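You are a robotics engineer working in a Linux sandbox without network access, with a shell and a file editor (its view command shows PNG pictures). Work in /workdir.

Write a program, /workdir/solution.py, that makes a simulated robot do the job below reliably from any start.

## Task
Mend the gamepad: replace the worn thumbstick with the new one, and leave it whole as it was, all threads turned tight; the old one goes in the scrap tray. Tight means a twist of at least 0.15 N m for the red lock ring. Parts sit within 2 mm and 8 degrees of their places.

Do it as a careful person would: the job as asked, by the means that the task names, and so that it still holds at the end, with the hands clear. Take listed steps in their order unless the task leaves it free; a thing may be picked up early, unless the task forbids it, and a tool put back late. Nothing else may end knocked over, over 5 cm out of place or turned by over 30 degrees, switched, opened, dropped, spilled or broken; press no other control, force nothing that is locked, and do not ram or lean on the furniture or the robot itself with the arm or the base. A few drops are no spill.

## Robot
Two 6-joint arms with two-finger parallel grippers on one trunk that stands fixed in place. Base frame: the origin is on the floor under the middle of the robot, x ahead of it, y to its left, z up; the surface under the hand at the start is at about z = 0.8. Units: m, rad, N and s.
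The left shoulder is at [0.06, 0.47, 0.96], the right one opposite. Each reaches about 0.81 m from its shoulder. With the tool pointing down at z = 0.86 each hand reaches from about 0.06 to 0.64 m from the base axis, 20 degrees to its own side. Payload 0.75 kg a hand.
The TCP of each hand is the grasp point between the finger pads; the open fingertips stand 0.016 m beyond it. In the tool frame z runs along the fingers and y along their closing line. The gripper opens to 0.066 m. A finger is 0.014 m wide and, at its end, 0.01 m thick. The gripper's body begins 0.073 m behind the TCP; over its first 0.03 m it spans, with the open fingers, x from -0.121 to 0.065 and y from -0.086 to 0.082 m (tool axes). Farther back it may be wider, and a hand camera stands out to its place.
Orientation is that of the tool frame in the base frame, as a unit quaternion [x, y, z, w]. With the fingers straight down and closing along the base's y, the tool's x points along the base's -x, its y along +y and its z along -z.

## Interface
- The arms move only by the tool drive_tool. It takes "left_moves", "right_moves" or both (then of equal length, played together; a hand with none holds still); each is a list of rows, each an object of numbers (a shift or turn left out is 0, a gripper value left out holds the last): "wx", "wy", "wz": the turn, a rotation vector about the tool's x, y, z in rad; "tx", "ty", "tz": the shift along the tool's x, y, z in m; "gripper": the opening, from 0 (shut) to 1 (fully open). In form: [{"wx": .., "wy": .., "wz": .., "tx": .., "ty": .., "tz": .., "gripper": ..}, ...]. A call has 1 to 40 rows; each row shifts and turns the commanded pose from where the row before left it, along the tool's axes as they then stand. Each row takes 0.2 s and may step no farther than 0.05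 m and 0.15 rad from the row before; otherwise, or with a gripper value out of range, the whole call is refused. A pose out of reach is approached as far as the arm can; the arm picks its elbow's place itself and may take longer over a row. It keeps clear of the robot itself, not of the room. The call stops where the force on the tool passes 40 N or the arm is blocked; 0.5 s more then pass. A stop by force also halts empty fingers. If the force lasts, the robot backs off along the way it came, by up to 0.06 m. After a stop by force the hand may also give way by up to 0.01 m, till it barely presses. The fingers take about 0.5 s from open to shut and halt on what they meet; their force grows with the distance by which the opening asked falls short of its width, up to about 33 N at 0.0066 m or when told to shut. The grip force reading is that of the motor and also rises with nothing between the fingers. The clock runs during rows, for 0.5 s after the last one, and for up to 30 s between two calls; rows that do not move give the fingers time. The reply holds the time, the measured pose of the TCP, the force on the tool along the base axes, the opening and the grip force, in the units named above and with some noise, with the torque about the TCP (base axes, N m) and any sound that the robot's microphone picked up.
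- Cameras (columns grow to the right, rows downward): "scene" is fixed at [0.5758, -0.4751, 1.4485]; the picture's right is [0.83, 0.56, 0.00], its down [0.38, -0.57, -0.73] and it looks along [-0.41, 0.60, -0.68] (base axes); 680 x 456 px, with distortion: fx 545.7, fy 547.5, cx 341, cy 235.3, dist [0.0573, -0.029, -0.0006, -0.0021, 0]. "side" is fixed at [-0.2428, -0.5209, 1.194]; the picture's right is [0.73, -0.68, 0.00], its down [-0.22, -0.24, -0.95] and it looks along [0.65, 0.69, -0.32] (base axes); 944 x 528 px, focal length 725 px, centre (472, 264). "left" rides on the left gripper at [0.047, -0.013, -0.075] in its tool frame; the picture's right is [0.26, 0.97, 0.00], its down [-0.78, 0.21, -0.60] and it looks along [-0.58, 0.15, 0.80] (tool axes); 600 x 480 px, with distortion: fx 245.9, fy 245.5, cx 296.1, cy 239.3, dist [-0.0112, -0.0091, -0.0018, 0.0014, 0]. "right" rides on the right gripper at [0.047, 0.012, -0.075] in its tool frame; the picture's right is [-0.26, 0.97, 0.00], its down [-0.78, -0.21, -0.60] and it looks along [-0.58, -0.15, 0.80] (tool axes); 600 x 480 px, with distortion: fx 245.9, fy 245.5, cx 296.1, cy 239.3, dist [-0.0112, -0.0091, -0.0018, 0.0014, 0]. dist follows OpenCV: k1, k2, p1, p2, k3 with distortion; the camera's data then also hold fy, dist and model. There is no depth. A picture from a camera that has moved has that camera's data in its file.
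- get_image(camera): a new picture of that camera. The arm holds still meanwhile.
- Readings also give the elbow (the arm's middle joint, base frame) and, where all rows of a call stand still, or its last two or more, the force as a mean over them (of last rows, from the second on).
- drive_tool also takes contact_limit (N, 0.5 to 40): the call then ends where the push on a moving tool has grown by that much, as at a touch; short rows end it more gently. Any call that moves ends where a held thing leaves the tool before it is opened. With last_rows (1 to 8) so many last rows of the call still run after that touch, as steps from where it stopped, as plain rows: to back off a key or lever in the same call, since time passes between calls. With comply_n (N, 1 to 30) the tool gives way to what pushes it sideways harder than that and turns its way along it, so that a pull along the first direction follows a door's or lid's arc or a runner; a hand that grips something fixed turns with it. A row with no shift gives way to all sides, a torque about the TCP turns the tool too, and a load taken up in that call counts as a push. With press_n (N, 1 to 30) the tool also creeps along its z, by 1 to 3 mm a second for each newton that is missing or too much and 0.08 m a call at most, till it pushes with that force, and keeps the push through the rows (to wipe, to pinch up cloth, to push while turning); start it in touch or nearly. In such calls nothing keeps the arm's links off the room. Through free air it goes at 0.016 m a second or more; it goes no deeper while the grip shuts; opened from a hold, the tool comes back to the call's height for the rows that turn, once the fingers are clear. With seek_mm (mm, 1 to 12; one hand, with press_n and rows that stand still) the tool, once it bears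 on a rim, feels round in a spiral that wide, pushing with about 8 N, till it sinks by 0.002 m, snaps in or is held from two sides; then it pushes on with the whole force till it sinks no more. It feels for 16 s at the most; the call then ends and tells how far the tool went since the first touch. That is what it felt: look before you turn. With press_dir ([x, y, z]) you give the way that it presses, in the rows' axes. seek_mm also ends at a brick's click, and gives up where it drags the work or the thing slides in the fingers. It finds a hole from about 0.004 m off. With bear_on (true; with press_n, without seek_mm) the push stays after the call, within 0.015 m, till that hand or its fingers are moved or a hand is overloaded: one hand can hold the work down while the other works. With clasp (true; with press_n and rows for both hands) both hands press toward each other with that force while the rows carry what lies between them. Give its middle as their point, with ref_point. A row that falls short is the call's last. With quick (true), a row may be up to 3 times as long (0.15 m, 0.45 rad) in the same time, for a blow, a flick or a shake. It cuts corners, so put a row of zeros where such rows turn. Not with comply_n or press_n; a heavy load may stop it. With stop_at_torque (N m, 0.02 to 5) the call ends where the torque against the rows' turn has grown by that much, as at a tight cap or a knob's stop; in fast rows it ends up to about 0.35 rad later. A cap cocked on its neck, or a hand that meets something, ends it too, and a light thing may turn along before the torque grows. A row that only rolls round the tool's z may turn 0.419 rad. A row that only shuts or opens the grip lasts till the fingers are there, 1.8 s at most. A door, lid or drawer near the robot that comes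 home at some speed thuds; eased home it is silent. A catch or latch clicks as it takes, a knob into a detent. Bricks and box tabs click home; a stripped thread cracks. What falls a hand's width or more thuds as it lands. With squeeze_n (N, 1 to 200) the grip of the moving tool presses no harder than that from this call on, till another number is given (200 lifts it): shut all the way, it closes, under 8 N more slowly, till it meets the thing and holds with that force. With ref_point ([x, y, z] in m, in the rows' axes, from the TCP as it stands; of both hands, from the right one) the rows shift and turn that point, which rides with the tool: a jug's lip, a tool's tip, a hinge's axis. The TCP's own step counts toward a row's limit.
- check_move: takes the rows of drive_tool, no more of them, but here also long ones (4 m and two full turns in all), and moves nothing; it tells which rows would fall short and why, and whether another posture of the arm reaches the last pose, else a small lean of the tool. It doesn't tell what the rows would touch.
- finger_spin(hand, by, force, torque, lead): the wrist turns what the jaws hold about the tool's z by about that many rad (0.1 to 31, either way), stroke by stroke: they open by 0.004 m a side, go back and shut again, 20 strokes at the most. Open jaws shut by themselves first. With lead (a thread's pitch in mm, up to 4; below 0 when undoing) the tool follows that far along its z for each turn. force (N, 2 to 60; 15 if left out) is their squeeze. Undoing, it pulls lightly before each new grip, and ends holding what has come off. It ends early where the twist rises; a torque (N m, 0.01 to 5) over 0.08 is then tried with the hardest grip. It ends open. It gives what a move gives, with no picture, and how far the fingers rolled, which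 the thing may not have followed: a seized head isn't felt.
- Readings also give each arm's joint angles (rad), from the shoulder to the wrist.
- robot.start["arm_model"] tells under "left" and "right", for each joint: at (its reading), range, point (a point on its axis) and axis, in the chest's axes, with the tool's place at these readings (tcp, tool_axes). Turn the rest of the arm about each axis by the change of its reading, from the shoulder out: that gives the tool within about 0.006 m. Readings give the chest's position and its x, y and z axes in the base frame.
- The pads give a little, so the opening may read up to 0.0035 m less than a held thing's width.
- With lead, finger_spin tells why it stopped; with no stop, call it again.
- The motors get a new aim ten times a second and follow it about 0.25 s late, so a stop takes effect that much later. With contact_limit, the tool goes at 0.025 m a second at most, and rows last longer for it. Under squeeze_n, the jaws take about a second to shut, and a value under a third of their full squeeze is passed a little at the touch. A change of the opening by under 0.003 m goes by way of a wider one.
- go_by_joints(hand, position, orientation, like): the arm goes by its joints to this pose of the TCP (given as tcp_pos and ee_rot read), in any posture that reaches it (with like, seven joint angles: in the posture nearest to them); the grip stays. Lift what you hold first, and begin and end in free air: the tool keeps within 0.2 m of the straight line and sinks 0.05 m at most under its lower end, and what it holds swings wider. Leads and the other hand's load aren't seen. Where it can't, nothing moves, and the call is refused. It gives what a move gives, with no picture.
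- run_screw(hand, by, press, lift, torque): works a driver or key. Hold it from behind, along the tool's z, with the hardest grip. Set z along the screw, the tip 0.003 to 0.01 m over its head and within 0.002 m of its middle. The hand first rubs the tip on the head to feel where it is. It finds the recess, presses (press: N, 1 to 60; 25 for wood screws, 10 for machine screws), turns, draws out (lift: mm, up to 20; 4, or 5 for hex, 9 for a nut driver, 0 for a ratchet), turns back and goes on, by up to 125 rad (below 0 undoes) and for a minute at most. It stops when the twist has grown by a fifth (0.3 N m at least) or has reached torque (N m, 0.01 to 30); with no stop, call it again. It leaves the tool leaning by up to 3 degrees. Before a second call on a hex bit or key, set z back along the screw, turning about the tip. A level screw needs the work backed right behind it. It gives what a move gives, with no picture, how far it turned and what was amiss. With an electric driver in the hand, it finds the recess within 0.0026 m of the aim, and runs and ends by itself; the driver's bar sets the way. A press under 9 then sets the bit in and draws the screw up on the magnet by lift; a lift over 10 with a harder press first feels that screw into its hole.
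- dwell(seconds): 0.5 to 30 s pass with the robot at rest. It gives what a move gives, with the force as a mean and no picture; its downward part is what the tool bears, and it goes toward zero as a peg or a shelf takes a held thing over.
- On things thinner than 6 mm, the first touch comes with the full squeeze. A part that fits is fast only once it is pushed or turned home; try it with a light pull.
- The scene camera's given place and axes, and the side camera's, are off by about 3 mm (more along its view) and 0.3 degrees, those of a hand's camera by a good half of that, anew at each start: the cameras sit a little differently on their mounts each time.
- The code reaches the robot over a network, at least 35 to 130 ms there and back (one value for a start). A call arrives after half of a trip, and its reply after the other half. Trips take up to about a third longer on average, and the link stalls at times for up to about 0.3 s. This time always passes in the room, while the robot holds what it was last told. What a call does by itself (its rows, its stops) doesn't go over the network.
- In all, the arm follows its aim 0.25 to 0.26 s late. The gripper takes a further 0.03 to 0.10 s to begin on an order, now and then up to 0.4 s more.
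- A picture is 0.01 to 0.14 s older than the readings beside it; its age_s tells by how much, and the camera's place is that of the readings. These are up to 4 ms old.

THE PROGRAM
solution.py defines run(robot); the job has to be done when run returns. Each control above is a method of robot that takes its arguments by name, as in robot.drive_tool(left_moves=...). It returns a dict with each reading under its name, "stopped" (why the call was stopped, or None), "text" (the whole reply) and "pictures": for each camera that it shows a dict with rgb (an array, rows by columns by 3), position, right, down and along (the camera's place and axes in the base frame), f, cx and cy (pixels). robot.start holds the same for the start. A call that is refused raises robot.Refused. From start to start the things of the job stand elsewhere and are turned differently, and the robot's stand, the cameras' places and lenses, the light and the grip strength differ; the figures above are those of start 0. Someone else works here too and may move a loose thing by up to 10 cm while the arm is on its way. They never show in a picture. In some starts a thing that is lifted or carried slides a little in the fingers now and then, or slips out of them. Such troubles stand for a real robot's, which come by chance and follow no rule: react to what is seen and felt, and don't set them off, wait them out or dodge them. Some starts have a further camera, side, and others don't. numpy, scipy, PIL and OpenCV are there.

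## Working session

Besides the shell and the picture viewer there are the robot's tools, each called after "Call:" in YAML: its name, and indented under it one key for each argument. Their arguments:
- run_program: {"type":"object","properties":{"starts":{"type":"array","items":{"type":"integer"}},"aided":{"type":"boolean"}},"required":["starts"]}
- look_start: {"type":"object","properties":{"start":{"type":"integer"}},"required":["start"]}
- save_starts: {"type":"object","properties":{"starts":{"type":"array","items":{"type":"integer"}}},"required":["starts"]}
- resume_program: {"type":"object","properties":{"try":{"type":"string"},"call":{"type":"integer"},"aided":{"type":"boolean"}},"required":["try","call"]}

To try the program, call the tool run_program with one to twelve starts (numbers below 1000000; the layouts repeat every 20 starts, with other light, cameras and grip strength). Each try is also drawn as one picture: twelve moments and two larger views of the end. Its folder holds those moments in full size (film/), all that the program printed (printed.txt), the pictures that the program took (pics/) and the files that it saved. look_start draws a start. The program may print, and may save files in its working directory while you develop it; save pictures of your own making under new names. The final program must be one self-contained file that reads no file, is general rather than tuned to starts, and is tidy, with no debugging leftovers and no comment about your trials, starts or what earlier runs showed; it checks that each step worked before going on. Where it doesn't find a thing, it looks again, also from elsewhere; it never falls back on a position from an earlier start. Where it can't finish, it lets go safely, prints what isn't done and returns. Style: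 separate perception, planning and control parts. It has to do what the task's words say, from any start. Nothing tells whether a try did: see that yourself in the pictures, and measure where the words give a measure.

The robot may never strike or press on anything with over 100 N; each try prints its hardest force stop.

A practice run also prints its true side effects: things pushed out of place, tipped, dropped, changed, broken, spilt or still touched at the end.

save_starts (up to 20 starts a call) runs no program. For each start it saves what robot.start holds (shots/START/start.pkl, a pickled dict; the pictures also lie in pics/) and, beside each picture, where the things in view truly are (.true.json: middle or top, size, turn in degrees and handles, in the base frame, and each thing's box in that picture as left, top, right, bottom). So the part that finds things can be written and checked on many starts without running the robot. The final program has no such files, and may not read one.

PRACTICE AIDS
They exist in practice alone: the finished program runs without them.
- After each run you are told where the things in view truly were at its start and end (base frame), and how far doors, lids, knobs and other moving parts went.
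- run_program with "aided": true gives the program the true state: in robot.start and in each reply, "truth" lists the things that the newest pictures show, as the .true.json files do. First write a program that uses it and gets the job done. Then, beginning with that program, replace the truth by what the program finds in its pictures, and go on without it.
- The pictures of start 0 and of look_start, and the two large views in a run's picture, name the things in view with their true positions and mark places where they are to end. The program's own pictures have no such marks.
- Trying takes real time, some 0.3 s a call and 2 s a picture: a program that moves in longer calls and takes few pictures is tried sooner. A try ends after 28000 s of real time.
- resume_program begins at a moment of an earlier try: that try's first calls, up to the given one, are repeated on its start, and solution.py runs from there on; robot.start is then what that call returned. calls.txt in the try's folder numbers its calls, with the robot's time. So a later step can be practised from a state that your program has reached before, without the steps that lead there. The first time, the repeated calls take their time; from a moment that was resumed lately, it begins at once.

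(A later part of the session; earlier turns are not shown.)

```bash
cd /workdir; cat src/e_control.py
```

```text
# ======================================================================================
# Control
# ======================================================================================

JOINT_STIFFNESS = 1e3 * np.array([43, 265, 227, 10.4, 37, 10.4])    # N mm / rad
LEADS = 1e-3 * np.array([[-3, -28.5, -15.5, -2.5, -1.5, -2.5],      # how far the aim leads a joint that moves backward
                         [3, -1.5, 1.5, 2.5, 6.5, 2.5]])            # and one that moves forward
FINE_JOINTS = np.array([1, 1, 0.04, 0.3, 1, 0])      # their shares in small moves; the elbow is too jerky
ROLL = np.eye(6)[5]
SQUEEZE = 30.0
BLADES = {side: finger_solids(side) for side in (1, -1)}
OTHER_HAND = shut_hand_solids()


def as_rows(poses):
    """Rows for drive_tool that lead through the poses, each short enough to be accepted."""
    rows = []
    for here, there in zip(poses, poses[1:]):
        step = untwist(inv(here) @ there)
        count = int(max(norm(step[:3]) / 48, norm(step[3:]) / 0.147)) + 1
        for k in range(count):
            part = untwist(inv(twist(step * k / count)) @ twist(step * (k + 1) / count))
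            rows.append(dict(zip(("tx", "ty", "tz", "wx", "wy", "wz"), map(float, part * np.repeat([1e-3, 1], 3)))))
    return rows


def camera_pose(picture):
    return from_axes(picture["position"], [picture["right"], picture["down"], picture["along"]])


class Arm:
    """Moves one arm in the world frame, making up for its soft and sticky joints."""

    def __init__(self, rig, side):
        start = rig.robot.start
        self.rig, self.side, self.linkage = rig, side, Linkage(start, side)
        self.outward = 1 if side == "left" else -1          # the arm's own side, along y
        self.read(start)
        self.command, self.in_step = self.q, False          # the joints' aim, and whether it is known exactly
        self.leads = LEADS.copy()
        self.thing, self.held = None, np.eye(4)             # what the hand carries, and its pose in the hand
        self.width = 0.0                                    # the opening at which it was gripped
        self.gains = 1.0                                    # its camera's white balance
        self.mount = self.fit_mount(start["pictures"][side])

    # ---- readings and pictures

    def read(self, reply):
        rotation = Rotation.from_quat(reply[self.side + "_ee_rot"]).as_matrix()
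        pose = frame(1e3 * np.array(reply[self.side + "_tcp_pos"]), rotation)
        self.q = self.linkage.read_joints(pose, np.array(reply[self.side + "_joint angles"])[JOINTS])
        self.opening = 1e3 * reply[self.side + "_opening"]
        self.torque = -pose[:3, Z] @ reply[self.side + "_torque"]     # of the wrist's motor, in N m

    @property
    def pose(self):
        return self.linkage.pose(self.q)

    @property
    def wrist(self):
        return self.linkage.sense * self.q[5]

    def wrist_at(self, pose):
        return self.linkage.sense * self.linkage.solve(pose)[..., 5]

    @property
    def slipped(self):
        """Whether the fingers have shut past the thing that they should hold."""
        return self.thing is not None and self.opening < self.width - 5

    def fingers(self):
        return [(solids, frame((0, side * self.opening / 2, 0))) for side, solids in BLADES.items()]

    def fit_mount(self, picture):
        """The camera's true place on the hand, found from the outlines of the fingers."""
        given = inv(self.linkage.read_pose(self.q)) @ camera_pose(picture)
        blades = [solid.shifted(pose[:3, 3]) for solids, pose in self.fingers() for solid in solids]
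        found = fit([View(picture, given)], blades, np.eye(4), (2, 2, 2, 0.003, 0.003, 0.003), pivot=given, reach=12)
        return inv(found.pose) @ given

    def photograph(self):
        picture = self.rig.robot.get_image(camera=self.side)["pictures"][self.side]
        view = View(picture, self.pose @ self.mount, self.gains)
        other = self.rig.other(self)
        view.add_fingers([(solids, inv(self.mount) @ pose) for solids, pose in self.fingers()]
                         + [(OTHER_HAND, inv(view.pose) @ other.pose)] * (other.opening < 5))
        trace("view", view, self)
        return view

    # ---- motion

    def play(self, rows, **options):
        try:
            reply = self.rig.robot.drive_tool(**{self.side + "_moves": rows}, **options)
        except self.rig.robot.Refused as reason:
            raise Trouble(f"a move was refused: {reason}")
        self.rig.take_in(reply)
        reason = reply["stopped"] or next((line for line in reply["text"].splitlines() if "out of reach" in line), None)
        if reason:
            self.command, self.in_step = self.rolled(1e3 * self.torque / JOINT_STIFFNESS[5]) + self.leads.mean(0), False
            trace("move", self, 0, reason, self.q)
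            raise Stopped(reason)

    def get_in_step(self):
        """Sets the aim outright to where the arm is; rows only shift it."""
        command = self.q + self.leads.mean(0)
        pose = self.linkage.read_pose(command)
        with suppress(self.rig.robot.Refused):
            self.rig.take_in(self.rig.robot.go_by_joints(
                hand=self.side, position=(pose[:3, 3] / 1e3).tolist(), like=np.insert(command, 2, 0).tolist(),
                orientation=Rotation.from_matrix(pose[:3, :3]).as_quat().tolist()))
            trace("note", "in step", self.side, 1e3 * (command - self.command), 1e3 * (command - self.q))
            self.command, self.in_step = command, True

    def follow(self, path, force=None, **options):
        """Leads the joints along a path, running ahead of them by what their friction takes.

        In free air the aim comes to rest at the end. With a force (N, upward) it keeps pushing.
        """
        path = np.array(path)
        if force:
            ramp = np.linspace(0, 1, len(path) + 1)[1:, None] ** 2
            path += ramp * force * self.linkage.jacobian(path[-1])[Z] / JOINT_STIFFNESS
        middle, half = self.leads.mean(0), np.ptp(self.leads, axis=0) / 2
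        commands, way = [self.command], np.zeros(6)
        for q, step in zip(path, np.diff(path, axis=0, prepend=[self.q])):
            way = np.clip(way + step / 2e-3, -1, 1)
            commands.append(q + middle + half * way)
        if force is None:
            commands += [commands[-1], path[-1] + middle]
        rows = as_rows(self.linkage.read_pose(np.array(commands)))
        for first in range(0, len(rows), 40):
            self.play(rows[first:first + 40], **options)
            trace("move", self, force, "", path[-1])
        self.command = commands[-1]
        if force is None:
            self.leads += 0.4 * np.clip(path[-1] - self.q, -4e-3, 4e-3) * np.array([way < -0.6, way > 0.6])
            self.leads = np.clip(np.sort(self.leads, 0), LEADS - 0.015, LEADS + 0.015)

    def line(self, pose, force=None, pace=12.0):
        """Moves straight to a pose, by pace mm a row."""
        here = self.pose
        step = untwist(inv(here) @ pose)
        count = int(max(norm(step[:3]) / pace, norm(step[3:]) / 0.12)) + 1
        path = self.linkage.solve(np.array([here @ twist(step * (k + 1) / count) for k in range(count)]))
        self.follow(np.unwrap(np.vstack([self.q, path]), axis=0)[1:], force)

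    @property
    def tip(self):
        """The point that is aimed with: the foot of what the hand carries, or else its fingertips."""
        return self.held[:3, 3] if self.thing else FINGERTIP

    def miss(self, pose):
        """The way from the tip to where a pose of the tool puts it."""
        return place(pose, self.tip) - place(self.pose, self.tip)

    def slopes(self):
        """How the tip moves with each joint."""
        links = self.linkage.true_links(self.q)
        return np.cross(self.linkage.axes(links), place(links[6], self.tip) - links[:6, :3, 3])

    @property
    def arc(self):
        """The tip's way per millimetre of rise by the shoulder alone, which is surer than a plumb line."""
        return self.slopes()[1] / self.slopes()[1, Z]

    def aside(self, pose):
        """The miss that is left once the shoulder has made up the height."""
        return self.miss(pose) - self.arc * self.miss(pose)[Z]

    def nudge(self, shift, spin=0.0, force=None):
        """Shifts the tip by a few millimetres, at the cost of a slight tilt, and turns the wrist."""
        slopes = self.slopes()
        shares, step = slopes * FINE_JOINTS[:, None], spin * self.linkage.sense * ROLL
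        step = step + shares @ np.linalg.solve(slopes.T @ shares + 300 * np.eye(3), shift - step @ slopes)
        self.follow([self.q + step], force)

    def settle(self, pose, within=0.6, pace=12.0):
        """Moves straight to a pose in free air and corrects until the tool is there; height counts less."""
        for _ in range(7):
            miss, (*tilt, spin) = self.miss(pose), untwist(inv(self.pose) @ pose)[3:]
            if abs(miss[Z]) < within + 0.6:
                miss = self.aside(pose)
            if norm(miss) > 4.5 or norm(tilt) > 0.035 or abs(spin) > 0.1:
                self.line(pose, pace=pace)
                if norm(self.miss(pose)) > 18:
                    self.relax()
                    raise Awkward(f"something blocks the {self.side} hand")
            elif norm(miss) > within or abs(spin) > within / 30:
                self.nudge(miss, spin)
            else:
                break

    def steer(self, pose, way=-1, by_shoulder=False):
        """Feels its way down (or up, with way 1) to a pose in short steps; tells whether it got there."""
        stalls, patience = 0, 6 + abs(self.miss(pose)[Z]) / 4
        while way * self.miss(pose)[Z] > 0.8 and stalls < 4 and patience > 0:
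            miss = self.miss(pose)
            step = np.clip(miss, -2.5, 2.5)
            self.nudge(self.arc * step[Z] if by_shoulder else step, force=way * stalls)
            stalls = stalls + 1 if way * (miss[Z] - self.miss(pose)[Z]) < 0.6 else 0
            patience -= stalls > 0
        arrived = way * self.miss(pose)[Z] <= 0.8
        self.relax()
        return arrived

    def relax(self):
        """Takes the aim back to where the arm is, so that it neither pushes nor creeps."""
        self.follow([self.q], force=0)

    def press(self, pose, force):
        """Comes down on something at a pose and raises the push step by step; ends early at a sound."""
        self.settle(raised(pose, 5), 0.8)
        heard = self.rig.heard
        self.steer(raised(pose, -1))
        for push in np.r_[np.arange(4, force, 4), force, force]:
            if self.rig.heard == heard:
                self.line(raised(pose, -self.miss(pose)[Z]), force=-push)

    def rolled(self, angle):
        """The joints with the wrist turned on; a positive angle is clockwise, seen from the wrist."""
        return self.q + angle * self.linkage.sense * ROLL

    def roll(self, angle, force=None, **options):
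        self.follow(self.rolled(np.linspace(0, angle, int(abs(angle) / 0.14) + 2)[1:, None]), force, **options)

    def rolls_freely(self, angle, force):
        """Turns the wrist, but stops where the twist rises; tells whether it went all the way."""
        try:
            self.roll(angle, force, stop_at_torque=0.12)
        except Stopped as reason:
            if "torque" in str(reason):
                return False
            raise
        return True

    def wring(self, wanted):
        """Turns on in small steps until the torque is over the wanted one twice running; tells whether it was."""
        for aim in self.wrist + 0.018 * np.arange(1, 31):
            before = self.torque
            self.follow([self.rolled(aim - self.wrist)], force=-2)
            trace("note", "twist", self.torque, (aim - self.wrist) * JOINT_STIFFNESS[5] / 1e3)
            if min(before, self.torque) > wanted:
                return True
        return False

    def set_opening(self, width):
        if width == 0 or abs(min(width, FULL_OPENING) - self.opening) > 1.5:
            self.play([{"gripper": float(np.clip(width / FULL_OPENING, 0, 1))}, {"tz": 0.0}], squeeze_n=SQUEEZE)
            trace("move", self, 0, "", self.q)

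    def grip(self, thing, width):
        self.set_opening(0)
        if abs(self.opening - width + 1) > 4:
            raise Trouble(f"the fingers shut to {self.opening:.0f} mm on the {thing.name}, not to {width:.0f}")
        self.thing, self.held, self.width = thing, inv(self.pose) @ thing.pose, min(self.opening, width - 1)

    def release(self, spare=SPARE):
        self.relax()
        if self.thing:
            self.thing.pose, self.thing = self.pose @ self.held, None
        self.set_opening(self.opening + spare)

    # ---- clearance and travel

    def gaps(self, q, opening, load=np.zeros((0, 3)), alone=False):
        """How near postures come to things on the table or, unless alone, to the other arm, and to the table itself.

        The farther a point of the hand is from the fingertips, the more room it is allowed.
        """
        hand, other = hand_points(opening), self.rig.other(self)
        points = self.linkage.surface(q, np.vstack([load, hand]))
        allowance = np.full(points.shape[-2], 10.0)
        allowance[:len(load) + len(hand)] = np.r_[np.zeros(len(load)), np.clip((FINGERTIP[2] - hand[:, 2]) / 6, 0, 10)]
        apart = self.rig.room.distance(points)
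        if not alone:
            taken = cKDTree(other.linkage.surface(other.q, hand_points(other.opening)))
            apart = np.minimum(apart, taken.query(points, distance_upper_bound=45)[0] - 4)
        return (apart - allowance).min(-1), (points[..., 2] - allowance).min(-1)

    def clearance(self, q, alone=False):
        """The room left on a way with the load; the table counts as if low things stood all over it."""
        load = place(self.held, self.thing.bulk) if self.thing else np.zeros((0, 3))
        gap, height = self.gaps(q, self.opening, load, alone)
        return min(gap.min(), height.min() - 30)

    def effort(self, poses, least_bend=LEAST_BEND):
        """Costs of poses for their lean and the arm's posture; infinite where they can't be reached from above."""
        costs, upright = np.full(poses.shape[:-2], np.inf), lean_of(poses) < 80 * DEG
        poses = poses[upright]
        strain = np.maximum(self.linkage.strain(poses, least_bend), self.linkage.strain(raised(poses, 45)))
        costs[upright] = strain + 0.6 * lean_of(poses) ** 2
        return costs

    def detour(self, poses, start):
        """Costs of poses for how far the joints have to turn from another."""
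        return 0.05 * abs(self.linkage.solve(poses) - self.linkage.solve(start)).max(-1)

    def tightness(self, poses, opening, least, alone):
        """Costs of poses for a lack of room; infinite where it is under the least by more than the rig's leeway."""
        gap, height = self.gaps(self.linkage.solve(poses), opening, alone=alone)
        short = np.maximum(0, np.maximum(least - gap, -height))
        return np.where(short <= self.rig.leeway, np.maximum(0, least + 10 - gap) / 8 + 2 * short, np.inf)

    def rating(self, poses, opening, least, least_bend=LEAST_BEND, ceiling=np.inf):
        """Costs of poses for an arm that works alone; those over a ceiling are not worked out in full."""
        costs = self.effort(poses, least_bend)
        open_ = np.flatnonzero(costs < ceiling)
        for first in range(0, len(open_), 200):
            chunk = open_[first:first + 200]
            costs[chunk] += self.tightness(poses[chunk], opening, least, alone=True)
        return costs

    def cheapest(self, poses, costs, start, opening, least, least_bend=LEAST_BEND, alone=False):
        """The cost and the number of the best pose that is within reach and clear."""
        costs = costs + self.effort(poses, least_bend)
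        order, best = np.argsort(costs), (np.inf, None)
        for chunk in np.array_split(order, len(order) // 60 + 1):
            if costs[chunk[0]] >= best[0]:
                break
            some = poses[chunk]
            totals = costs[chunk] + self.detour(some, start) + self.tightness(some, opening, least, alone)
            best = min(best, (totals.min(), chunk[totals.argmin()]), key=lambda item: item[0])
        return best

    def choose(self, poses, costs, opening, least=0.0):
        number = self.cheapest(poses, costs, self.pose, opening, least)[1]
        if number is None:
            raise Awkward(f"the {self.side} arm has no clear way to the place")
        return number

    def above(self, pose, least=30):
        """The lowest pose straight over a given one from which the arm can travel."""
        for height in np.arange(least, least + 61, 6.0):
            if self.clearance(self.linkage.solve(raised(pose, height))) > 18:
                break
        return raised(pose, height)

    def rise(self):
        """Goes straight up into free air."""
        goal = self.above(self.pose, 0)
        for _ in range(3):
            if self.miss(goal)[Z] > 4:
                self.line(goal)

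    def travel(self, pose):
        """Goes to a pose through free air by the joints, in an arc as high as it needs to be."""
        if self.clearance(self.q, alone=True) < 0:
            self.rise()
        if not self.in_step:
            self.get_in_step()
        goal, routes = self.linkage.solve(pose), []
        pace = 20 if self.thing else 35
        count = int(max(abs(goal - self.q).max() / 0.125, norm(pose[:3, 3] - self.pose[:3, 3]) / pace)) + 2
        share = np.linspace(0, 1, 3 * count + 1)[1:, None]      # the way is checked in three places for each row
        wanted = min(20, self.clearance(self.q), self.clearance(goal)) - 3
        for arc in (0, 0.03, 0.06, 0.1, 0.2, 0.35, 0.5):
            even = share if arc == 0 else (1 - np.cos(np.pi * share)) / 2
            path = self.q + even * (goal - self.q) - arc * np.sin(np.pi * share) * np.eye(6)[1]
            routes.append((self.clearance(path), path[2::3]))
            if routes[-1][0] >= wanted:
                break
        self.follow(max(routes, key=lambda route: route[0])[1])

    @property
    def resting(self):
        return self.linkage.base @ frame(self.linkage.root[:3, 3] * (1, 0.85, 1) + (180, 0, 90)) @ DOWN

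    @property
    def parked(self):
        return norm(self.miss(self.resting)) < 60

    def park(self):
        if not self.parked:
            self.travel(self.resting)


class Rig:
    """Both arms, the room they work in, and what the microphone has picked up."""

    def __init__(self, robot):
        self.robot, self.room, self.heard = robot, Room(), ""
        self.leeway = 0.0         # how much of its safety margins a plan may give up
        self.left, self.right = self.arms = Arm(self, "left"), Arm(self, "right")

    def other(self, arm):
        return self.right if arm is self.left else self.left

    def holder(self, thing):
        return next((arm for arm in self.arms if arm.thing is thing), None)

    def take_in(self, reply):
        for arm in self.arms:
            arm.read(reply)
        self.heard += str(reply.get("heard") or "")

    @property
    def latched(self):
        """Whether the last sound of a catch was that of it snapping home."""
        return self.heard.rfind("snap") > self.heard.rfind("pop")
```

```bash
cd /workdir; cat src/f_bench.py; cat runs/057_start323/printed.txt; cat runs/057_start315/printed.txt; ls runs/057_start323
```

```text
# ======================================================================================
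# Keeping track of the table
# ======================================================================================

WITHIN_REACH = np.array([400.0, 60.0, 800.0])     # the middle of the part of the table that is searched for the gamepad
# From where each hand surveys the table: a point by the gamepad, the camera's bearing and elevation, the distance.
STATIONS = {"left": [((0, 80, 0), 90, 70, 230), ((0, 40, 0), 180, 70, 270),
                     ((30, 40, 0), 0, 75, 270), ((10, -30, 0), -90, 70, 190)],
            "right": [((0, -40, 0), -120, 60, 190), ((0, -150, 0), 180, 70, 270),
                      ((0, -170, 0), -90, 75, 240), ((0, -130, 0), 0, 75, 270)]}
# How far from a lost thing's last place one search after the other looks closely.
ROAMING = np.array([(0, 0), (0, 0), (170, 0), (140, 140), (140, -140), (0, 190), (0, -190)])


class Bench:
    """What is known of the things on the table, and the looking that keeps it true."""

    def __init__(self, rig):
        self.rig = rig
        self.cover, self.ring, self.worn, self.new = make_parts()
        self.pad, self.tray, self.block, self.card = make_furniture(self.cover)
        self.fixture = fixture_solids(), np.eye(4)
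        self.mounted, self.loose = [self.worn, self.ring, self.cover], [self.card, self.tray, self.new, self.block]
        self.veer = 0         # degrees added to the bearings, so that each search looks from other sides

    def bodies(self, without=None):
        known = [self.pad] + [thing for thing in self.loose if not thing.lost]
        return [self.fixture] + [thing.body for thing in known if thing is not without]

    def furnish(self, without=None):
        """Brings the room up to date. The gamepad goes in a little low, since fingers work right over it."""
        bodies = [thing.body for thing in self.loose if not (thing.lost or thing is without or self.rig.holder(thing))]
        self.rig.room.furnish([self.fixture, (self.pad.solids, raised(self.pad.pose, -4)), *bodies])

    def mount(self, part):
        """From now on a part counts as a piece of the gamepad, and its click no longer matters."""
        self.rig.heard = ""
        self.loose.remove(part)
        self.mounted.append(part)
        self.assemble()

    def unmount(self, part):
        if part in self.mounted:
            self.mounted.remove(part)
            self.loose.append(part)
            part.pose, part.lost = self.pad.pose @ part.seat, False
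            self.assemble()

    def assemble(self):
        parts = [solid for part in self.mounted for solid in part.seated_solids()]
        self.pad.solids = shell_solids() + inner_solids() + parts

    def offset(self, part):
        """A part's distance from the axis of its seat, its height over the seat and its tilt."""
        local = inv(self.pad.pose @ part.seat) @ part.pose
        shift = place(local, part.middle) - part.middle
        return norm(shift[:2]), shift[2], slant(local)

    def is_at_seat(self, part):
        aside, height, tilt = self.offset(part)
        return aside < 5 and height < 10 and tilt < 15 * DEG

    def rests_at_seat(self, part):
        return part.seat is not None and not part.lost and not self.rig.holder(part) and self.is_at_seat(part)

    # ---- the first look round

    def first_pictures(self):
        """The pictures of the start and, if those won't do, new ones with the arms out of the way."""
        pictures = self.rig.robot.start["pictures"]
        names = [name for name in ("scene", "side", "left", "right") if name in pictures]
        yield from (pictures[name] for name in names)
        for arm in self.rig.arms:
            arm.park()
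        yield from (self.rig.robot.get_image(camera=name)["pictures"][name] for name in names)

    def locate_pad(self):
        """Finds the gamepad and lays the world frame under it; returns the view that showed it."""
        pad = self.pad
        for picture in self.first_pictures():
            view = View(picture, camera_pose(picture))
            pose = next(search([view], pad, WITHIN_REACH, pad.cue.stances, pad.cue.span))[1]
            found = fit([view], pad.solids, pose, (10, 10, 3, 0.01, 0.01, 0.2))
            if found.quality > 0.5:
                base = inv(frame(found.pose[:3, 3]) @ turn(Z, heading(found.pose)))
                for arm in self.rig.arms:
                    arm.linkage.base = base
                view.pose, pad.lost = base @ view.pose, False
                return view
        raise Trouble("the gamepad was not found")

    def calibrate(self, arm):
        """Looks at the gamepad from the arm's stations to learn where the arm truly is; returns the views."""
        pad, shots, sightings = self.pad, [], []
        for station in STATIONS[arm.side]:
            view, pose = self.look(arm, *station), np.eye(4)
            if len(sightings) < 2:
                pose = next(search([view], pad, np.zeros(3), turn(Z, np.array([-0.12, 0, 0.12])), (48, 48, 0)))[1]
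            found = settle_fit([view], pad.solids, pose, (15, 15, 15, 0.1, 0.1, 0.1), reach=10)
            shots.append((view, arm.q))
            if found.quality > CLEAR_FIT:
                sightings.append((arm.q, inv(found.pose) @ arm.pose))
                arm.linkage.calibrate(sightings)
                trace("note", arm.side, "pad", found.quality, untwist(found.pose) * np.repeat([1, 1e3], 3))
        if len(sightings) < 2:
            raise Trouble(f"the {arm.side} hand did not see the gamepad")
        for view, q in shots:
            view.pose = arm.linkage.pose(q) @ arm.mount
            view.balance()
        arm.gains = np.median([view.gains * np.ones(3) for view, q in shots], 0)
        return [view for view, q in shots]

    def discover_all(self, views):
        """Looks for each loose thing in the views; one that another hid gets a second chance."""
        stick = self.new
        for thing in 2 * self.loose:
            plugged = thing is self.block and not stick.lost and slant(stick.pose) < 0.1 and stick.pose[Z, 3] > 2
            under_stick = frame(stick.pose[:3, 3] * (1, 1, 0)) @ turn(Z, heading(stick.pose))
            if thing.lost:
                self.discover(views, thing, np.zeros(3), 330, [under_stick] * bool(plugged))
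        return not any(thing.lost for thing in self.loose)

    def look_round(self):
        first = self.locate_pad()
        first.balance()
        views = [first] + self.calibrate(self.rig.right) + self.calibrate(self.rig.left)
        self.assemble()
        if not self.discover_all(views):
            views += self.tour()
            self.discover_all(views)
        for thing in (self.tray, self.new):
            if thing.lost:
                raise Trouble(f"the {thing.name} was not found")
        room = self.rig.room
        room.chart(bare_table(views, room.floor), self.bodies(), room.TALL if self.card.lost else room.SHORT)
        self.furnish()

    # ---- keeping track

    def approach(self, arm, point, bearing, elevation, distance):
        """Brings a hand's camera to where it sees a point from about the given direction."""
        self.rig.other(arm).park()
        if not arm.thing:
            arm.set_opening(FULL_OPENING)
        extra = np.repeat([0, 30, 60, 100], len(tool_poses(point)))
        poses = np.tile(tool_poses(point), (4, 1, 1)) @ frame(-(distance + extra)[:, None] * UP)
        toward = place(poses, arm.mount[:3, 3]) - point
        wish = place(turn(Z, bearing * DEG) @ turn(Y, -elevation * DEG), (1, 0, 0))
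        off = np.arccos(np.clip(toward @ wish / norm(toward, axis=1), -1, 1))
        arm.travel(poses[arm.choose(poses, 2 * off + extra / 60, arm.opening, 10)])

    def look(self, arm, *station):
        self.approach(arm, *station)
        return arm.photograph()

    def tour(self):
        """Views of the whole table from other places than the last ones."""
        self.veer += 45
        return [self.look(arm, point, bearing + self.veer, elevation, distance - 40)
                for arm in self.rig.arms for point, bearing, elevation, distance in STATIONS[arm.side]]

    def nearest(self, point):
        """The arm whose shoulder is nearest to a point."""
        return min(self.rig.arms, key=lambda arm: norm(place(arm.linkage.base, arm.linkage.root[:3, 3]) - point))

    def discover(self, views, thing, centre, reach, guesses=()):
        pose = find(views, thing, centre, reach, self.bodies(thing), guesses)
        if pose is not None:
            thing.seen_at(pose)
        return pose is not None

    def seek(self, thing):
        """Looks for a lost thing about its last place, then all over the table."""
        centre = np.r_[thing.pose[:2, 3] + ROAMING[thing.searches % len(ROAMING)], 0]
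        thing.lost, thing.searches = True, thing.searches + 1
        over_seat = thing.seat is not None and self.offset(thing)[0] < 15
        guesses = [thing.pose] + ([raised(self.pad.pose @ thing.seat, 2)] if over_seat else [])
        views = [self.look(self.nearest(centre), centre, bearing + self.veer, 65, 140) for bearing in (90, 180, -90)]
        if not (self.discover(views, thing, centre, 140, guesses)
                or self.discover(views + self.tour(), thing, np.zeros(3), 330)):
            raise Trouble(f"the {thing.name} was not found")
        self.furnish()

    def sight(self, arm, *things):
        """Takes a picture and finds in it anew what the hand holds and the given things."""
        if arm.slipped:
            raise Trouble(f"the {arm.thing.name} has slipped out of the fingers")
        view = arm.photograph()
        if arm.thing:
            arm.thing.pose = arm.pose @ arm.held
            fingertips = arm.pose @ frame(FINGERTIP)
            pose = refit(view, arm.thing, (3, 1, 3, 0.03, 0.12, 0.06), fingertips, self.bodies(arm.thing))
            if pose is not None:
                arm.thing.pose, arm.held = pose, inv(arm.pose) @ pose
        for thing in things:
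            spread = (3, 3, 2, 0.02, 0.02, 0.06) if thing in (self.pad, self.tray) else (3, 3, 2, 0.04, 0.04, 0.15)
            pose = refit(view, thing, spread, frame(place(thing.pose, thing.middle)), self.bodies(thing))
            if pose is None:
                thing.lost = True
                raise Trouble(f"the {thing.name} is not seen where it was")
            riders = [part for part in self.loose if thing is self.pad and self.rests_at_seat(part)]
            for part in riders:
                part.pose = pose @ inv(thing.pose) @ part.pose
            thing.seen_at(pose)
        return view

    def tray_is_filled(self):
        """Looks into the scrap tray, if need be from a second side."""
        centre = self.tray.pose[:3, 3]
        arm = self.nearest(centre)
        for bearing in (180, 90):
            self.approach(arm, centre, bearing, 80, 130)
            area = dull_area(self.sight(arm, self.tray), self.tray)
            trace("note", "tray area", area)
            if area > 120:
                return True
        return False
plug in new stick: the fingers shut to 28 mm on the new thumbstick, not to 20
plug in new stick: the fingers shut to 28 mm on the new thumbstick, not to 20
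The gamepad is mended.
plug in new stick: the fingers shut to 28 mm on the new thumbstick, not to 20
press cover on: the cover is not seen where it was
The gamepad is mended.
calls.txt
film
film.png
pics
printed.txt
solution.py
```

```bash
cd /workdir; grep -H "fingers shut to" runs/04[4-9]*/printed.txt runs/05*/printed.txt | grep -v TROUBLE | cut -c1-170 | head -40; echo; for r in 046 050 057; do cat runs/${r}_*/printed.txt; done | sort | uniq -c | sort -rn
```

```text
runs/044_start223/printed.txt:plug in new stick: the fingers shut to 28 mm on the new thumbstick, not to 20
runs/052_start306/printed.txt:scrap worn stick: the fingers shut to 24 mm on the worn thumbstick, not to 20
runs/052_start311/printed.txt:screw ring tight: the fingers shut to 4 mm on the lock ring, not to 14
runs/057_start315/printed.txt:plug in new stick: the fingers shut to 28 mm on the new thumbstick, not to 20
runs/057_start323/printed.txt:plug in new stick: the fingers shut to 28 mm on the new thumbstick, not to 20
runs/057_start323/printed.txt:plug in new stick: the fingers shut to 28 mm on the new thumbstick, not to 20

     35 The gamepad is mended.
      8 plug in new stick: no hand can take the new thumbstick to its place
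      7 press cover on: the cover was not found
      3 press cover on: the cover is not seen where it was
      3 plug in new stick: the fingers shut to 28 mm on the new thumbstick, not to 20
      2 screw ring tight: the lock ring is not seen where it was
      2 scrap worn stick: the gamepad is not seen where it was
      2 plug in new stick: the new thumbstick is not seen where it was
      1 scrap worn stick: the worn thumbstick is not seen where it was
      1 scrap worn stick: the worn thumbstick is not in the tray
      1 scrap worn stick: the worn thumbstick did not come free
      1 remove ring: something is in the way of the fingers at the lock ring
      1 remove cover: stopped in row 20 (left hand): the held thing left the tool; the commanded pose is now the measured one
      1 remove cover: stopped in row 2 (left hand): the held thing left the tool; the commanded pose is now the measured one
      1 press cover on: stopped in row 8 (left hand): the held thing left the tool; the commanded pose is now the measured one
      1 press cover on: stopped in row 11 (left hand): the held thing left the tool; the commanded pose is now the measured one
      1 plug in new stick: something is in the way of the fingers at the new thumbstick
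      1 Not done: press cover on.
```

```bash
cd /workdir; cat src/c_perception.py | sed -n 150,363p; sed -n 25,219p src/b_shapes.py
```

```text
    spread holds how far it is likely to shift along and to turn about the axes of pivot. The
    result is the pose as the last view sees it; the other cameras may be off by a millimetre.
    """
    pivot = pose if pivot is None else pivot
    stiffness = 1 / np.r_[spread, np.ones(3 * len(views) - 3), np.full(3, 1e-3)] ** 2
    state = np.zeros(len(stiffness))

    def moved(number):
        return frame(state[6 + 3 * number:9 + 3 * number]) @ pivot @ twist(state) @ inv(pivot) @ pose

    for width in (reach, (reach + 2) / 2, (reach + 6) / 4, 2, 2):
        found = [(n, view, outline(view, solids, moved(n), others)) for n, view in enumerate(views)]
        found = [(n, view, edges, *match(view, edges, width)) for n, view, edges in found if len(edges.points) > 5]
        if not found:
            return Fit(pose, 0.0, 0)
        for round_ in range(5):
            hessian, pull, hits = np.diag(stiffness), -stiffness * state, []
            for n, view, edges, targets, clarity in found:
                local = place(inv(view.pose) @ moved(n), edges.points)
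                miss = ((targets - view.project(local)) * edges.normals).sum(1)
                gain = edges.normals * view.focal / local[:, 2:]
                gain = np.c_[gain, -(gain * local[:, :2]).sum(1) / local[:, 2]] @ view.pose[:3, :3].T
                lever = place(frame(-state[:3]) @ twist(state) @ inv(pivot) @ pose, edges.points)
                slopes = np.zeros((len(miss), len(state)))
                slopes[:, :3], slopes[:, 6 + 3 * n:9 + 3 * n] = gain @ pivot[:3, :3], gain
                slopes[:, 3:6] = np.cross(lever, slopes[:, :3])
                weights = clarity * edges.weights / (1 + (miss / max(0.5, 0.6 * width / (1 + round_))) ** 2)
                hessian += (slopes.T * weights) @ slopes
                pull += (slopes.T * weights) @ miss
                hits.append(clarity * (abs(miss) < 1))
            state += np.linalg.solve(hessian, pull)
    hits = np.concatenate(hits)
    return Fit(moved(len(views) - 1), hits.mean(), len(hits))


def settle_fit(views, solids, pose, spread, others=(), pivot=None, reach=8):
    """A rough fit followed by a close one."""
    rough = fit(views, solids, pose, spread, others, pivot, reach)
    return fit(views, solids, rough.pose, spread, others, pivot, 3)


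def shifted_fit(views, solids, pose, shifts, *how):
    """The first sure fit, if there is any, that starts from a pose shifted either way by one of the shifts."""
    fits = (settle_fit(views, solids, frame(shift) @ pose, *how) for shift in (*shifts, *-shifts))
    return next((found for found in fits if found.quality > SURE_FIT), None)


def likeness(image, colour):
    """How much each pixel looks like a colour, from 0 to 1; strong colours may be paler or deeper."""
    wanted = tone(colour)
    strength = norm(wanted[1:])
    if strength < 20:
        return np.exp(-0.5 * (((image[..., 0] - wanted[0]) / 70) ** 2 + (norm(image[..., 1:], axis=-1) / 35) ** 2))
    along = image[..., 1:] @ wanted[1:] / strength
    aside = image[..., 1:] @ (wanted[2], -wanted[1]) / strength
    return np.clip(along / strength / 0.4 - 0.7, 0, 1) * np.exp(-0.5 * (np.arctan2(aside, along) / 0.3) ** 2)


def lettering(image):
    """Which pixels belong to thin dark strokes on white."""
    paper = cv2.morphologyEx(image, cv2.MORPH_CLOSE, np.ones((9, 9), np.uint8))
    return (paper[..., 0] > 230) & (paper[..., 0] - image[..., 0] > 70) & (norm(image[..., 1:], axis=-1) < 20)


def spots(views, cue, grid):
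    """The places in an x, y, z grid where the views agree on a patch of a cue's colour, the best first."""
    total, seen = np.zeros(grid.shape[:3]), np.zeros(grid.shape[:3])
    for view in views:
        pixels = view.pixels(grid)
        layer = likeness(view.soft, cue.colour) if cue.colour else 3 * lettering(view.image)
        total += view.sample(np.float32(layer * view.clear), pixels)
        seen += view.sample(view.clear, pixels)
    size = cue.radius / norm(grid[1, 0, 0] - grid[0, 0, 0])
    mean = total / (seen + 0.5)
    patch, surround = (ndimage.gaussian_filter(mean, (width, width, 0)) for width in (size / 2, size * 1.5))
    score = patch - surround
    peaks = (score == ndimage.maximum_filter(score, (int(2 * size), int(2 * size), 99))) & (score > 0.03)
    return grid[peaks][np.argsort(-score[peaks])]


def resemblance(view, solids, pose, shifts, others):
    """The correlation between the picture and the thing, for each shift of its pose."""
    corners = view.pixels(place(pose, np.vstack([solid.points for solid in solids])))
    low, high = corners.min(0), corners.max(0)
    pixels = (low + (high - low) * lattice(*[np.linspace(-0.1, 1.1, 16)] * 2)).reshape(-1, 2)
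    depth, colour, label = view.cast([(solids, pose), *others], pixels)
    own = (label >= 0) & (label < len(solids))
    if own.sum() < 20:
        return np.zeros(len(shifts))
    apart, nearest = ndimage.distance_transform_edt(~own.reshape(16, 16), return_indices=True)
    keep = (apart.ravel() <= 2) & np.isfinite(colour[:, 0])
    points = place(view.pose, view.rays(pixels) * depth.reshape(16, 16)[tuple(nearest)].reshape(-1, 1))
    pixels = view.pixels(points[keep] + shifts[:, None])
    weight = view.sample(view.clear, pixels)[..., None].astype(np.float32)
    telling = np.sqrt(colour[keep].std(0) + 1)
    pair = [(layer - (layer * weight).sum(1, keepdims=True) / (weight.sum(1, keepdims=True) + 1e-6)) * weight * telling
            for layer in (view.sample(view.soft, pixels), colour[keep][None])]
    scale = np.sqrt((pair[0] ** 2).sum((1, 2)) * (pair[1] ** 2).sum((1, 2))) + 1e-6
    return (pair[0] * pair[1]).sum((1, 2)) / scale * np.minimum(1, weight.mean((1, 2)) / 0.7)


def scan(views, thing, spot, stances, span, step, others):
    """For each stance the score and the pose of the thing's best match within span of a spot, the best first."""
    shifts = lattice(*[step * np.arange(-(reach // step), reach // step + 1) for reach in span]).reshape(-1, 3)
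    found = []
    for stance in stances:
        pose = frame(spot, stance[:3, :3]) @ frame(-thing.cue.mark)
        scores = np.mean([resemblance(view, thing.solids, pose, shifts, others) for view in views], 0)
        scores -= place(pose, thing.points)[:, 2].min() + shifts[:, 2] < min(0, spot[2]) - 5
        found.append((scores.max(), frame(shifts[scores.argmax()]) @ pose))
    return sorted(found, key=lambda match: -match[0])


def search(views, thing, spot, stances, span, others=(), alone=False):
    """Yields a thing's matches near a spot, refined: the best first, and each turned unlike those before.

    The other bodies shift along with the thing in a scan, which favours the spot itself; alone leaves them
    out of the first and widest one.
    """
    step, tried = min(9.0, span[0] / 2, thing.cue.radius / 2.5), []
    spins = turn(Z, np.arange(-12, 13, 4) * DEG if len(thing.cue.stances) > 1 else np.zeros(1))
    for score, pose in scan(views, thing, spot, stances, span, step, () if alone else others):
        if all(norm(untwist(inv(pose) @ earlier)[3:]) > 0.55 for earlier in tried):
            tried.append(pose)
            for finer in (step, step / 2):
                score, pose = scan(views, thing, place(pose, thing.cue.mark), spins @ pose,
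                                   np.minimum(span, 3.01 * finer), finer, others)[0]
            yield score, pose


def best_views(views, point, radius, count):
    """Up to count views that show most of a ball about a point, the sharpest last."""
    around = point + radius * lattice(*[(-1, 0, 1)] * 3).reshape(-1, 3)
    return sorted((view for view in views if view.shows(around).mean() > 0.75),
                  key=lambda view: view.focal[0] / norm(view.pose[:3, 3] - point))[-count:]


def doubt(views, thing, pose):
    """What speaks against a pose that fits: sunk into the table, overturned without a fall, or the wrong colour."""
    lowest = place(pose, thing.points)[:, Z].min()
    if thing.hollow and slant(pose) > np.pi / 2 and lowest > 12:
        return np.inf
    for view in views if thing.cue.unlike else ():
        colours = view.soft[view.silhouette([(thing.solids, pose)]) & view.clear > 0]
        if len(colours) and likeness(colours, thing.cue.unlike).mean() > 0.08:
            return np.inf
    return np.clip(-lowest - 3, 0, 8) / 20


def refine(views, thing, pose, others):
    """Fits a thing that a search has matched. A hollow one looks much the same from either side, so both are tried."""
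    cue, flat = thing.cue, len(thing.cue.levels) == 1
    spread = (6, 6, 0.3, 0.002, 0.002, 0.3) if flat else (4, 4, 3, 0.15, 0.15, 0.3)
    how = spread, others, frame(place(pose, thing.middle)), 4 + cue.radius / 5
    found = settle_fit(views, thing.solids, pose, *how)
    if flat and 0.2 < found.quality <= SURE_FIT:
        return shifted_fit(views, thing.solids, pose, cue.radius / 3 * pose[:3, :2].T, *how) or found
    if thing.hollow and found.quality > CLEAR_FIT:
        turned = settle_fit(views, thing.solids, found.pose @ frame(cue.mark) @ OVER @ frame(-cue.mark), *how)
        return max(found, turned, key=lambda one: one.quality * one.count - 500 * doubt(views, thing, one.pose))
    return found


def find(views, thing, centre, reach, others, guesses=()):
    """Looks for a thing at the guessed poses and within reach of a point of the table; returns its pose, or None."""
    cue = thing.cue
    wide = reach + 3 * cue.radius
    grid = lattice(*[np.arange(c - wide, c + wide, cue.radius / 4) for c in centre[:2]], cue.levels)
    patches = [spot for spot in spots(views, cue, grid) if abs(spot[:2] - centre[:2]).max() < reach + cue.radius]
    leads = [(place(pose, cue.mark), [pose]) for pose in guesses] + [(spot, cue.stances) for spot in patches[:6]]
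    best, least = None, 0.0
    for (spot, stances), alone in product(leads, (False, True)):
        showing = best_views(views, spot, cue.radius, 6)
        for score, pose in islice(search(showing, thing, spot, stances, cue.span, others, alone), 9 if showing else 0):
            if score < 0.4:
                break
            found = refine(showing, thing, pose, others)
            trace("note", "find", thing.name, score, found.quality, found.pose, found.count)
            merit = score + found.quality - doubt(showing, thing, found.pose)
            if merit > least and found.quality > SURE_FIT and found.count > min(4 * cue.radius, 100):
                best, least = found.pose, merit
                if least > 1.22 and found.quality > 0.63:
                    return best
    return best


def refit(view, thing, spread, pivot, others):
    """Follows a thing that is still about where it was; it may have tipped about the pivot's y."""
    found = settle_fit([view], thing.solids, thing.pose, spread, others, pivot)
    if found.quality < SURE_FIT:
        stances = pivot @ turn(Y, spread[4] * np.arange(-4, 5)) @ inv(pivot) @ thing.pose
        pose = next(search([view], thing, place(thing.pose, thing.cue.mark), stances, (9, 9, 6), others))[1]
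        found = max(found, settle_fit([view], thing.solids, pose, spread, others, pivot), key=lambda one: one.quality)
    if found.quality < CLEAR_FIT:
        found = shifted_fit([view], thing.solids, thing.pose, 6 * np.eye(3), spread, others, pivot, 12) or found
    trace("note", "  fit", thing.name, found.quality, found.count, found.pose, untwist(inv(thing.pose) @ found.pose) * np.repeat([1, 57.3], 3))
    return found.pose if found.quality > CLEAR_FIT and found.count > 25 else None


def bare_table(views, floor):
    """Which points of the table some view shows as bare wood."""
    bare = np.zeros(floor.shape[:2], bool)
    for view in views:
        wood = np.uint8((norm(view.soft[..., 1:] - tone(WOOD)[1:], axis=-1) < 13) & (view.soft[..., 0] > 110))
        wood = cv2.morphologyEx(wood, cv2.MORPH_OPEN, np.ones((5, 5), np.uint8))
        bare |= view.sample(wood * view.clear, view.pixels(floor)) > 0
    return bare


def dull_area(view, tray):
    """How many square millimetres of the tray's inside show something darker than its lettering, and not orange."""
    points = place(tray.pose, lattice(np.arange(-31, 32), np.arange(-33, 34), [TRAY_HEIGHT / 2]).reshape(-1, 3))
    colours = view.sample(view.image, view.pixels(points[view.shows(points)]))
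    return np.sum((likeness(colours, ORANGE) < 0.2) & (colours[:, 0] < 220))
def tone(rgb):
    """Brightness and two colour differences that change little with the shading."""
    rgb = np.asarray(rgb, np.float32)
    mean = rgb.mean(-1)
    gain = 170 / (mean + 40)
    return np.stack([1.7 * mean, gain * (rgb[..., 0] - rgb[..., 1]), gain * (rgb[..., 1] - rgb[..., 2])], -1)


def loft(centres, profile, count=32):
    """Circles of (radius, height) about (x, y) centres; a third number widens a centre's circles."""
    angles = circle(count) + np.pi / count
    rays = np.c_[np.cos(angles), np.sin(angles)] / np.cos(np.pi / count) ** (2 / 3)
    return np.vstack([np.c_[centre[:2] + rays * (radius + sum(centre[2:])), np.full(count, height)]
                      for radius, height in profile for centre in centres])


def box(xs, ys, zs):
    return lattice(xs, ys, zs).reshape(-1, 3).astype(float)


class Solid:
    """A convex piece of a thing. Its weight is how far its outline is trusted in a picture."""

    def __init__(self, points, colour, weight=1.0, holes=()):
        self.points, self.rgb, self.colour, self.weight, self.holes = points, colour, tone(colour), weight, holes
        self.faces = np.unique(ConvexHull(points).equations.round(5), axis=0)
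        self.sheet = points[:, 2].max() - np.array([0, SHEET])
        self.loops = [(points, 1)] + [(loft([(x, y)], [(radius, z)], 48), -1)
                                      for x, y, radius in holes for z in self.sheet]

    def shifted(self, offset):
        holes = [(x + offset[0], y + offset[1], radius) for x, y, radius in self.holes]
        return Solid(self.points + offset, self.rgb, self.weight, holes)

    def depth(self, eye, rays):
        """How far along each ray the solid is met; infinite for a miss."""
        gap, speed = -(self.faces[:, :3] @ eye + self.faces[:, 3]), rays @ self.faces[:, :3].T
        with np.errstate(divide="ignore", invalid="ignore"):
            enter = np.where(speed < 0, gap / speed, 0).max(1)
            met = enter < np.where(speed > 0, gap / speed, np.inf).min(1)
            for x, y, radius in self.holes:
                off = [norm(eye[:2] + rays[:, :2] * (z - eye[2]) / rays[:, 2:] - (x, y), axis=1) for z in self.sheet]
                met &= np.maximum(*off) > radius
        return np.where(met, enter, np.inf)


def shell_solids():
    """The gamepad's white body with its keys and its trackball."""
    def half(centres, radius):
        edge = [(radius - 5.71 * (1 - np.cos(a)), PAD_TOP - 5.71 * (1 - np.sin(a))) for a in circle(16)[:5]]
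        return [Solid(loft(centres, [(radius, 18.82)] + edge, 36), WHITE, 0.5),
                Solid(loft(centres, [(radius - 4, 5), (radius - 0.2, 10), (radius - 0.2, 18.82)], 24), DARK, 0)]

    solids = half(list(product((1.46, 22.36), (-48.05, 48.05))), 32.44)
    for side in (1, -1):
        solids += half([(-29.84, 62.9 * side), (0, 53.66 * side, 7.7)], 19.81)
        solids.append(Solid(box((38.73, 43.15), (8.74 * side, 17.2 * side), (PAD_TOP, 31.76)), DARK))
    for a, b in ((11.22, 3.53), (3.53, 11.22)):
        solids.append(Solid(box((30.95 - a, 30.95 + a), (56.93 - b, 56.93 + b), (PAD_TOP, 33.15)), DARK))
    for angle, colour in zip(-circle(4), ((95, 45, 140), (190, 115, 70), (115, 125, 135), (190, 175, 130))):
        centre = (30.94 + 9.97 * np.cos(angle), -56.86 + 9.97 * np.sin(angle))
        solids.append(Solid(loft([centre], [(4.59, PAD_TOP), (4.59, 33.15), (4.0, 33.75)], 16), colour))
    ball = [(13.94 * np.cos(a), 33 + 13.94 * np.sin(a)) for a in np.linspace(0.1, 1.5, 8)]
    return solids + [Solid(loft([(0, -26)], ball, 24), WHITE, 0.3)]


def inner_solids():
    """What the cover hides: the threaded wall of the well, its floor and the trackball's retainer."""
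    return [Solid(loft([WELL], [(18.0, PAD_TOP), (18.0, WELL_RIM)], 40), (70, 68, 70), 2),
            Solid(loft([WELL], [(15.6, WELL_RIM), (15.6, WELL_RIM + 0.02)], 40), (15, 80, 45)),
            Solid(loft([(0, -26)], [(22.7, PAD_TOP), (22.7, 32.2), (20.5, 34.5)], 40), DARK)]


def fixture_solids():
    """The plate and the pegs between which the gamepad lies loose."""
    pegs = [(-25.9, 89.1), (-25.9, -89.1), (22, 87.1), (22, -87.1), (-37.4, 0), (61.3, 16), (61.3, -16)]
    return [Solid(box((-59.75, 67.8), (-95.7, 95.7), (0, 4)), (70, 75, 85))] + \
        [Solid(loft([peg], [(5.9, 5), (5.9, 18)], 16), BLACK, 0.3) for peg in pegs]


def cover_solids():
    body = loft([(0, 25.91), (0, -25.91)], [(COVER_RADIUS, 0), (COVER_RADIUS, COVER_HEIGHT)], 48)
    return [Solid(body, DARK, holes=[(0, 26, 12.8), (0, -26, 12.8)])]


def ring_solids():
    return [Solid(loft([(0, 0)], [(RING_RADIUS, 0), (RING_RADIUS, RING_HEIGHT)], 48), RED, holes=[(0, 0, 10.5)])]


def stick_solids(cap_colour):
    """From the foot up: plug (long along y), board, body, dome, stem and cap."""
    return [Solid(box((-1.89, 1.89), (-5.64, 5.64), (0, 7.5)), BLACK),
            Solid(box((-10.35, 10.35), (-10.35, 10.35), (7.5, 9.6)), GREEN),
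            Solid(box((-10, 10), (-10, 10), (9.6, 21.4)), METAL, 0.5),
            Solid(loft([(0, 0)], [(9.76, 21.4), (9.76, 23.5), (3.6, 28.6)], 24), BLACK, 0.7),
            Solid(loft([(0, 0)], [(3.8, 28.6), (3.8, 33.3)], 12), BLACK, 0.5),
            Solid(loft([(0, 0)], [(CAP_RADIUS, 33.3), (CAP_RADIUS, 39.4), (8.7, STICK_HEIGHT)]), cap_colour)]


def tray_solids():
    return [Solid(loft(list(product((-28, 28), (-30.5, 30.5))), [(9, 0), (9, TRAY_HEIGHT)], 16), ORANGE)]


def block_solids():
    return [Solid(box((-25, 25), (-25, 25), (0, BLOCK_HEIGHT)), PINK)]


def card_solids():
    """The repair card: a board that leans back over its foot, and the props behind it."""
    board = np.vstack([box((-49, -47), (-90, 90), (0,)), box((8, 10), (-90, 90), (101,))])
    props = np.vstack([box((-45, 49), (-65, 65), (0,)), box((0,), (-65, 65), (80,))])
    return [Solid(board, WHITE), Solid(box((-49, 49), (-90, 90), (0, 1.5)), WHITE), Solid(props, SHADE, 0)]


def finger_solids(side):
    """One finger in the tool frame with its pad at y = 0: the blade, and the root behind it."""
    blade = np.array([[8.44, 0.09, 16.21], [-1.29, -0.06, 15.81], [8.44, 1.75, 16.21], [-1.29, 1.6, 15.81],
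                      [-23.02, 5.87, -45], [18.5, 1.7, -28], [17.27, 21.1, -28], [-13, 22, -28], [-23.02, 22, -45]])
    root = np.vstack([loft([(24, -45)], [(9, 0), (9, 23)], 12)[:, [0, 2, 1]], box((-27, 26), (-1, 25), (-75, -52)),
                      [[19.5, -0.5, -25], [18.3, 24, -25], [-17, -0.5, -28]]])
    return [Solid(blade * (1, side, 1), (25, 20, 15)), Solid(root * (1, side, 1), UNKNOWN, 0)]


def shut_hand_solids():
    """A roomy outline of the shut fingers, for masking them in the other hand's pictures."""
    return [Solid(np.vstack([box((-4, 11), (-5, 5), (18,)), box((-29, 30), (-27, 27), (-30, -75))]), UNKNOWN, 0)]


# A thing is spotted by a patch of a colour (or of lettering) that has a radius about its point mark and may lie at any
# of the levels. Stances are the ways in which the thing may be turned; span is how far off a spot may be. A thing of
# the same shape gives itself away by the colour unlike.
Cue = namedtuple("Cue", "mark colour radius levels stances span unlike", defaults=[None])


class Thing:
    """A thing's shape, how to look for it and where it was last seen.

    A part of the gamepad also has its seat there and its ways of resting on a table. The period
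    is the turn about its z after which it looks the same.
    """

    def __init__(self, name, solids, cue, seat=None, rests=(np.eye(4),), period=TURN):
        self.name, self.solids, self.cue, self.rests, self.period = name, solids, cue, np.array(rests), period
        self.points = np.vstack([solid.points for solid in solids])
        self.bulk = np.vstack([self.points, self.points[::3] * (0.5, 0.5, 1)])      # its corners and some inner points
        self.middle = (self.points.min(0) + self.points.max(0)) / 2
        self.hollow = bool(solids[0].holes)                                         # a shell that is open underneath
        self.seat = None if seat is None else frame(seat)
        self.pose, self.lost, self.searches = np.eye(4), True, 0                    # searches since it was last seen

    @property
    def body(self):
        return self.solids, self.pose

    def seen_at(self, pose):
        """Takes on a pose found in a picture, turned as little as its looks allow."""
        spin = heading(inv(self.pose) @ pose)
        self.pose, self.lost, self.searches = pose @ turn(Z, wrapped(spin, self.period) - spin), False, 0

    def seated_solids(self):
        return [solid.shifted(self.seat[:3, 3]) for solid in self.solids]


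def tipped(axis, tilts, ways):
    """Stances tilted by so many degrees about an axis, and turned so many ways."""
    return [turn(Z, way) @ turn(axis, tilt * DEG) for tilt in tilts for way in circle(ways)]


def make_stick(name, cap_colour, mark, colour, unlike=None):
    stances = [*turn(Z, circle(24)[:6]), *tipped(Y, (25, 50, 70, 90), 18)]
    cue = Cue(mark * UP, colour, 10, np.arange(9.0, 64, 6), stances, (8, 8, 8), unlike)
    lying = frame((-STICK_HEIGHT / 2, 0, 10.35)) @ turn(Y, np.pi / 2) @ turn(Z, circle(4))
    return Thing(name, stick_solids(cap_colour), cue, (*WELL, STICK_SEAT), [np.eye(4), *lying])


def make_parts():
    """The cover, the lock ring, the worn stick and the new one."""
    level = turn(Z, circle(24)[:12])
    stances = [*level, *level @ OVER, *tipped(Y, (30, 55, 150), 16), *tipped(X, (25, 155), 16)]
    cover = Cue(COVER_HEIGHT * UP, DARK, 26, [11, 29], stances, (36, 36, 27))
    ring = Cue(RING_HEIGHT * UP, RED, 22, [8, 26], [np.eye(4), OVER, *tipped(Y, (30, 55, 75, 145), 10)], (12, 12, 30))
    return (Thing("cover", cover_solids(), cover, PAD_TOP * UP, period=np.pi),
            Thing("lock ring", ring_solids(), ring, (*WELL, RING_SEAT), period=DEG),
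            make_stick("worn thumbstick", GREY, 24, BLACK, unlike=BLUE),
            make_stick("new thumbstick", BLUE, 37, BLUE))


def make_furniture(cover):
    """The closed gamepad on its plate, the scrap tray, the spare part's block and the repair card."""
    whole = shell_solids() + cover.seated_solids() + fixture_solids()[:1]
    print_on_card = Cue(np.array([-20, 0, 50]), None, 60, [50], turn(Z, circle(24)), (27, 27, 0))
    return (Thing("gamepad", whole, Cue(0 * UP, WHITE, 60, [0], turn(Z, circle(18)), (200, 330, 0))),
            Thing("scrap tray", tray_solids(), Cue(12 * UP, ORANGE, 38, [12], turn(Z, circle(24)[:12]), (16, 16, 0))),
            Thing("block", block_solids(), Cue(12 * UP, PINK, 25, [12], turn(Z, circle(24)[:6]), (16, 16, 0))),
            Thing("repair card", card_solids(), print_on_card))
```

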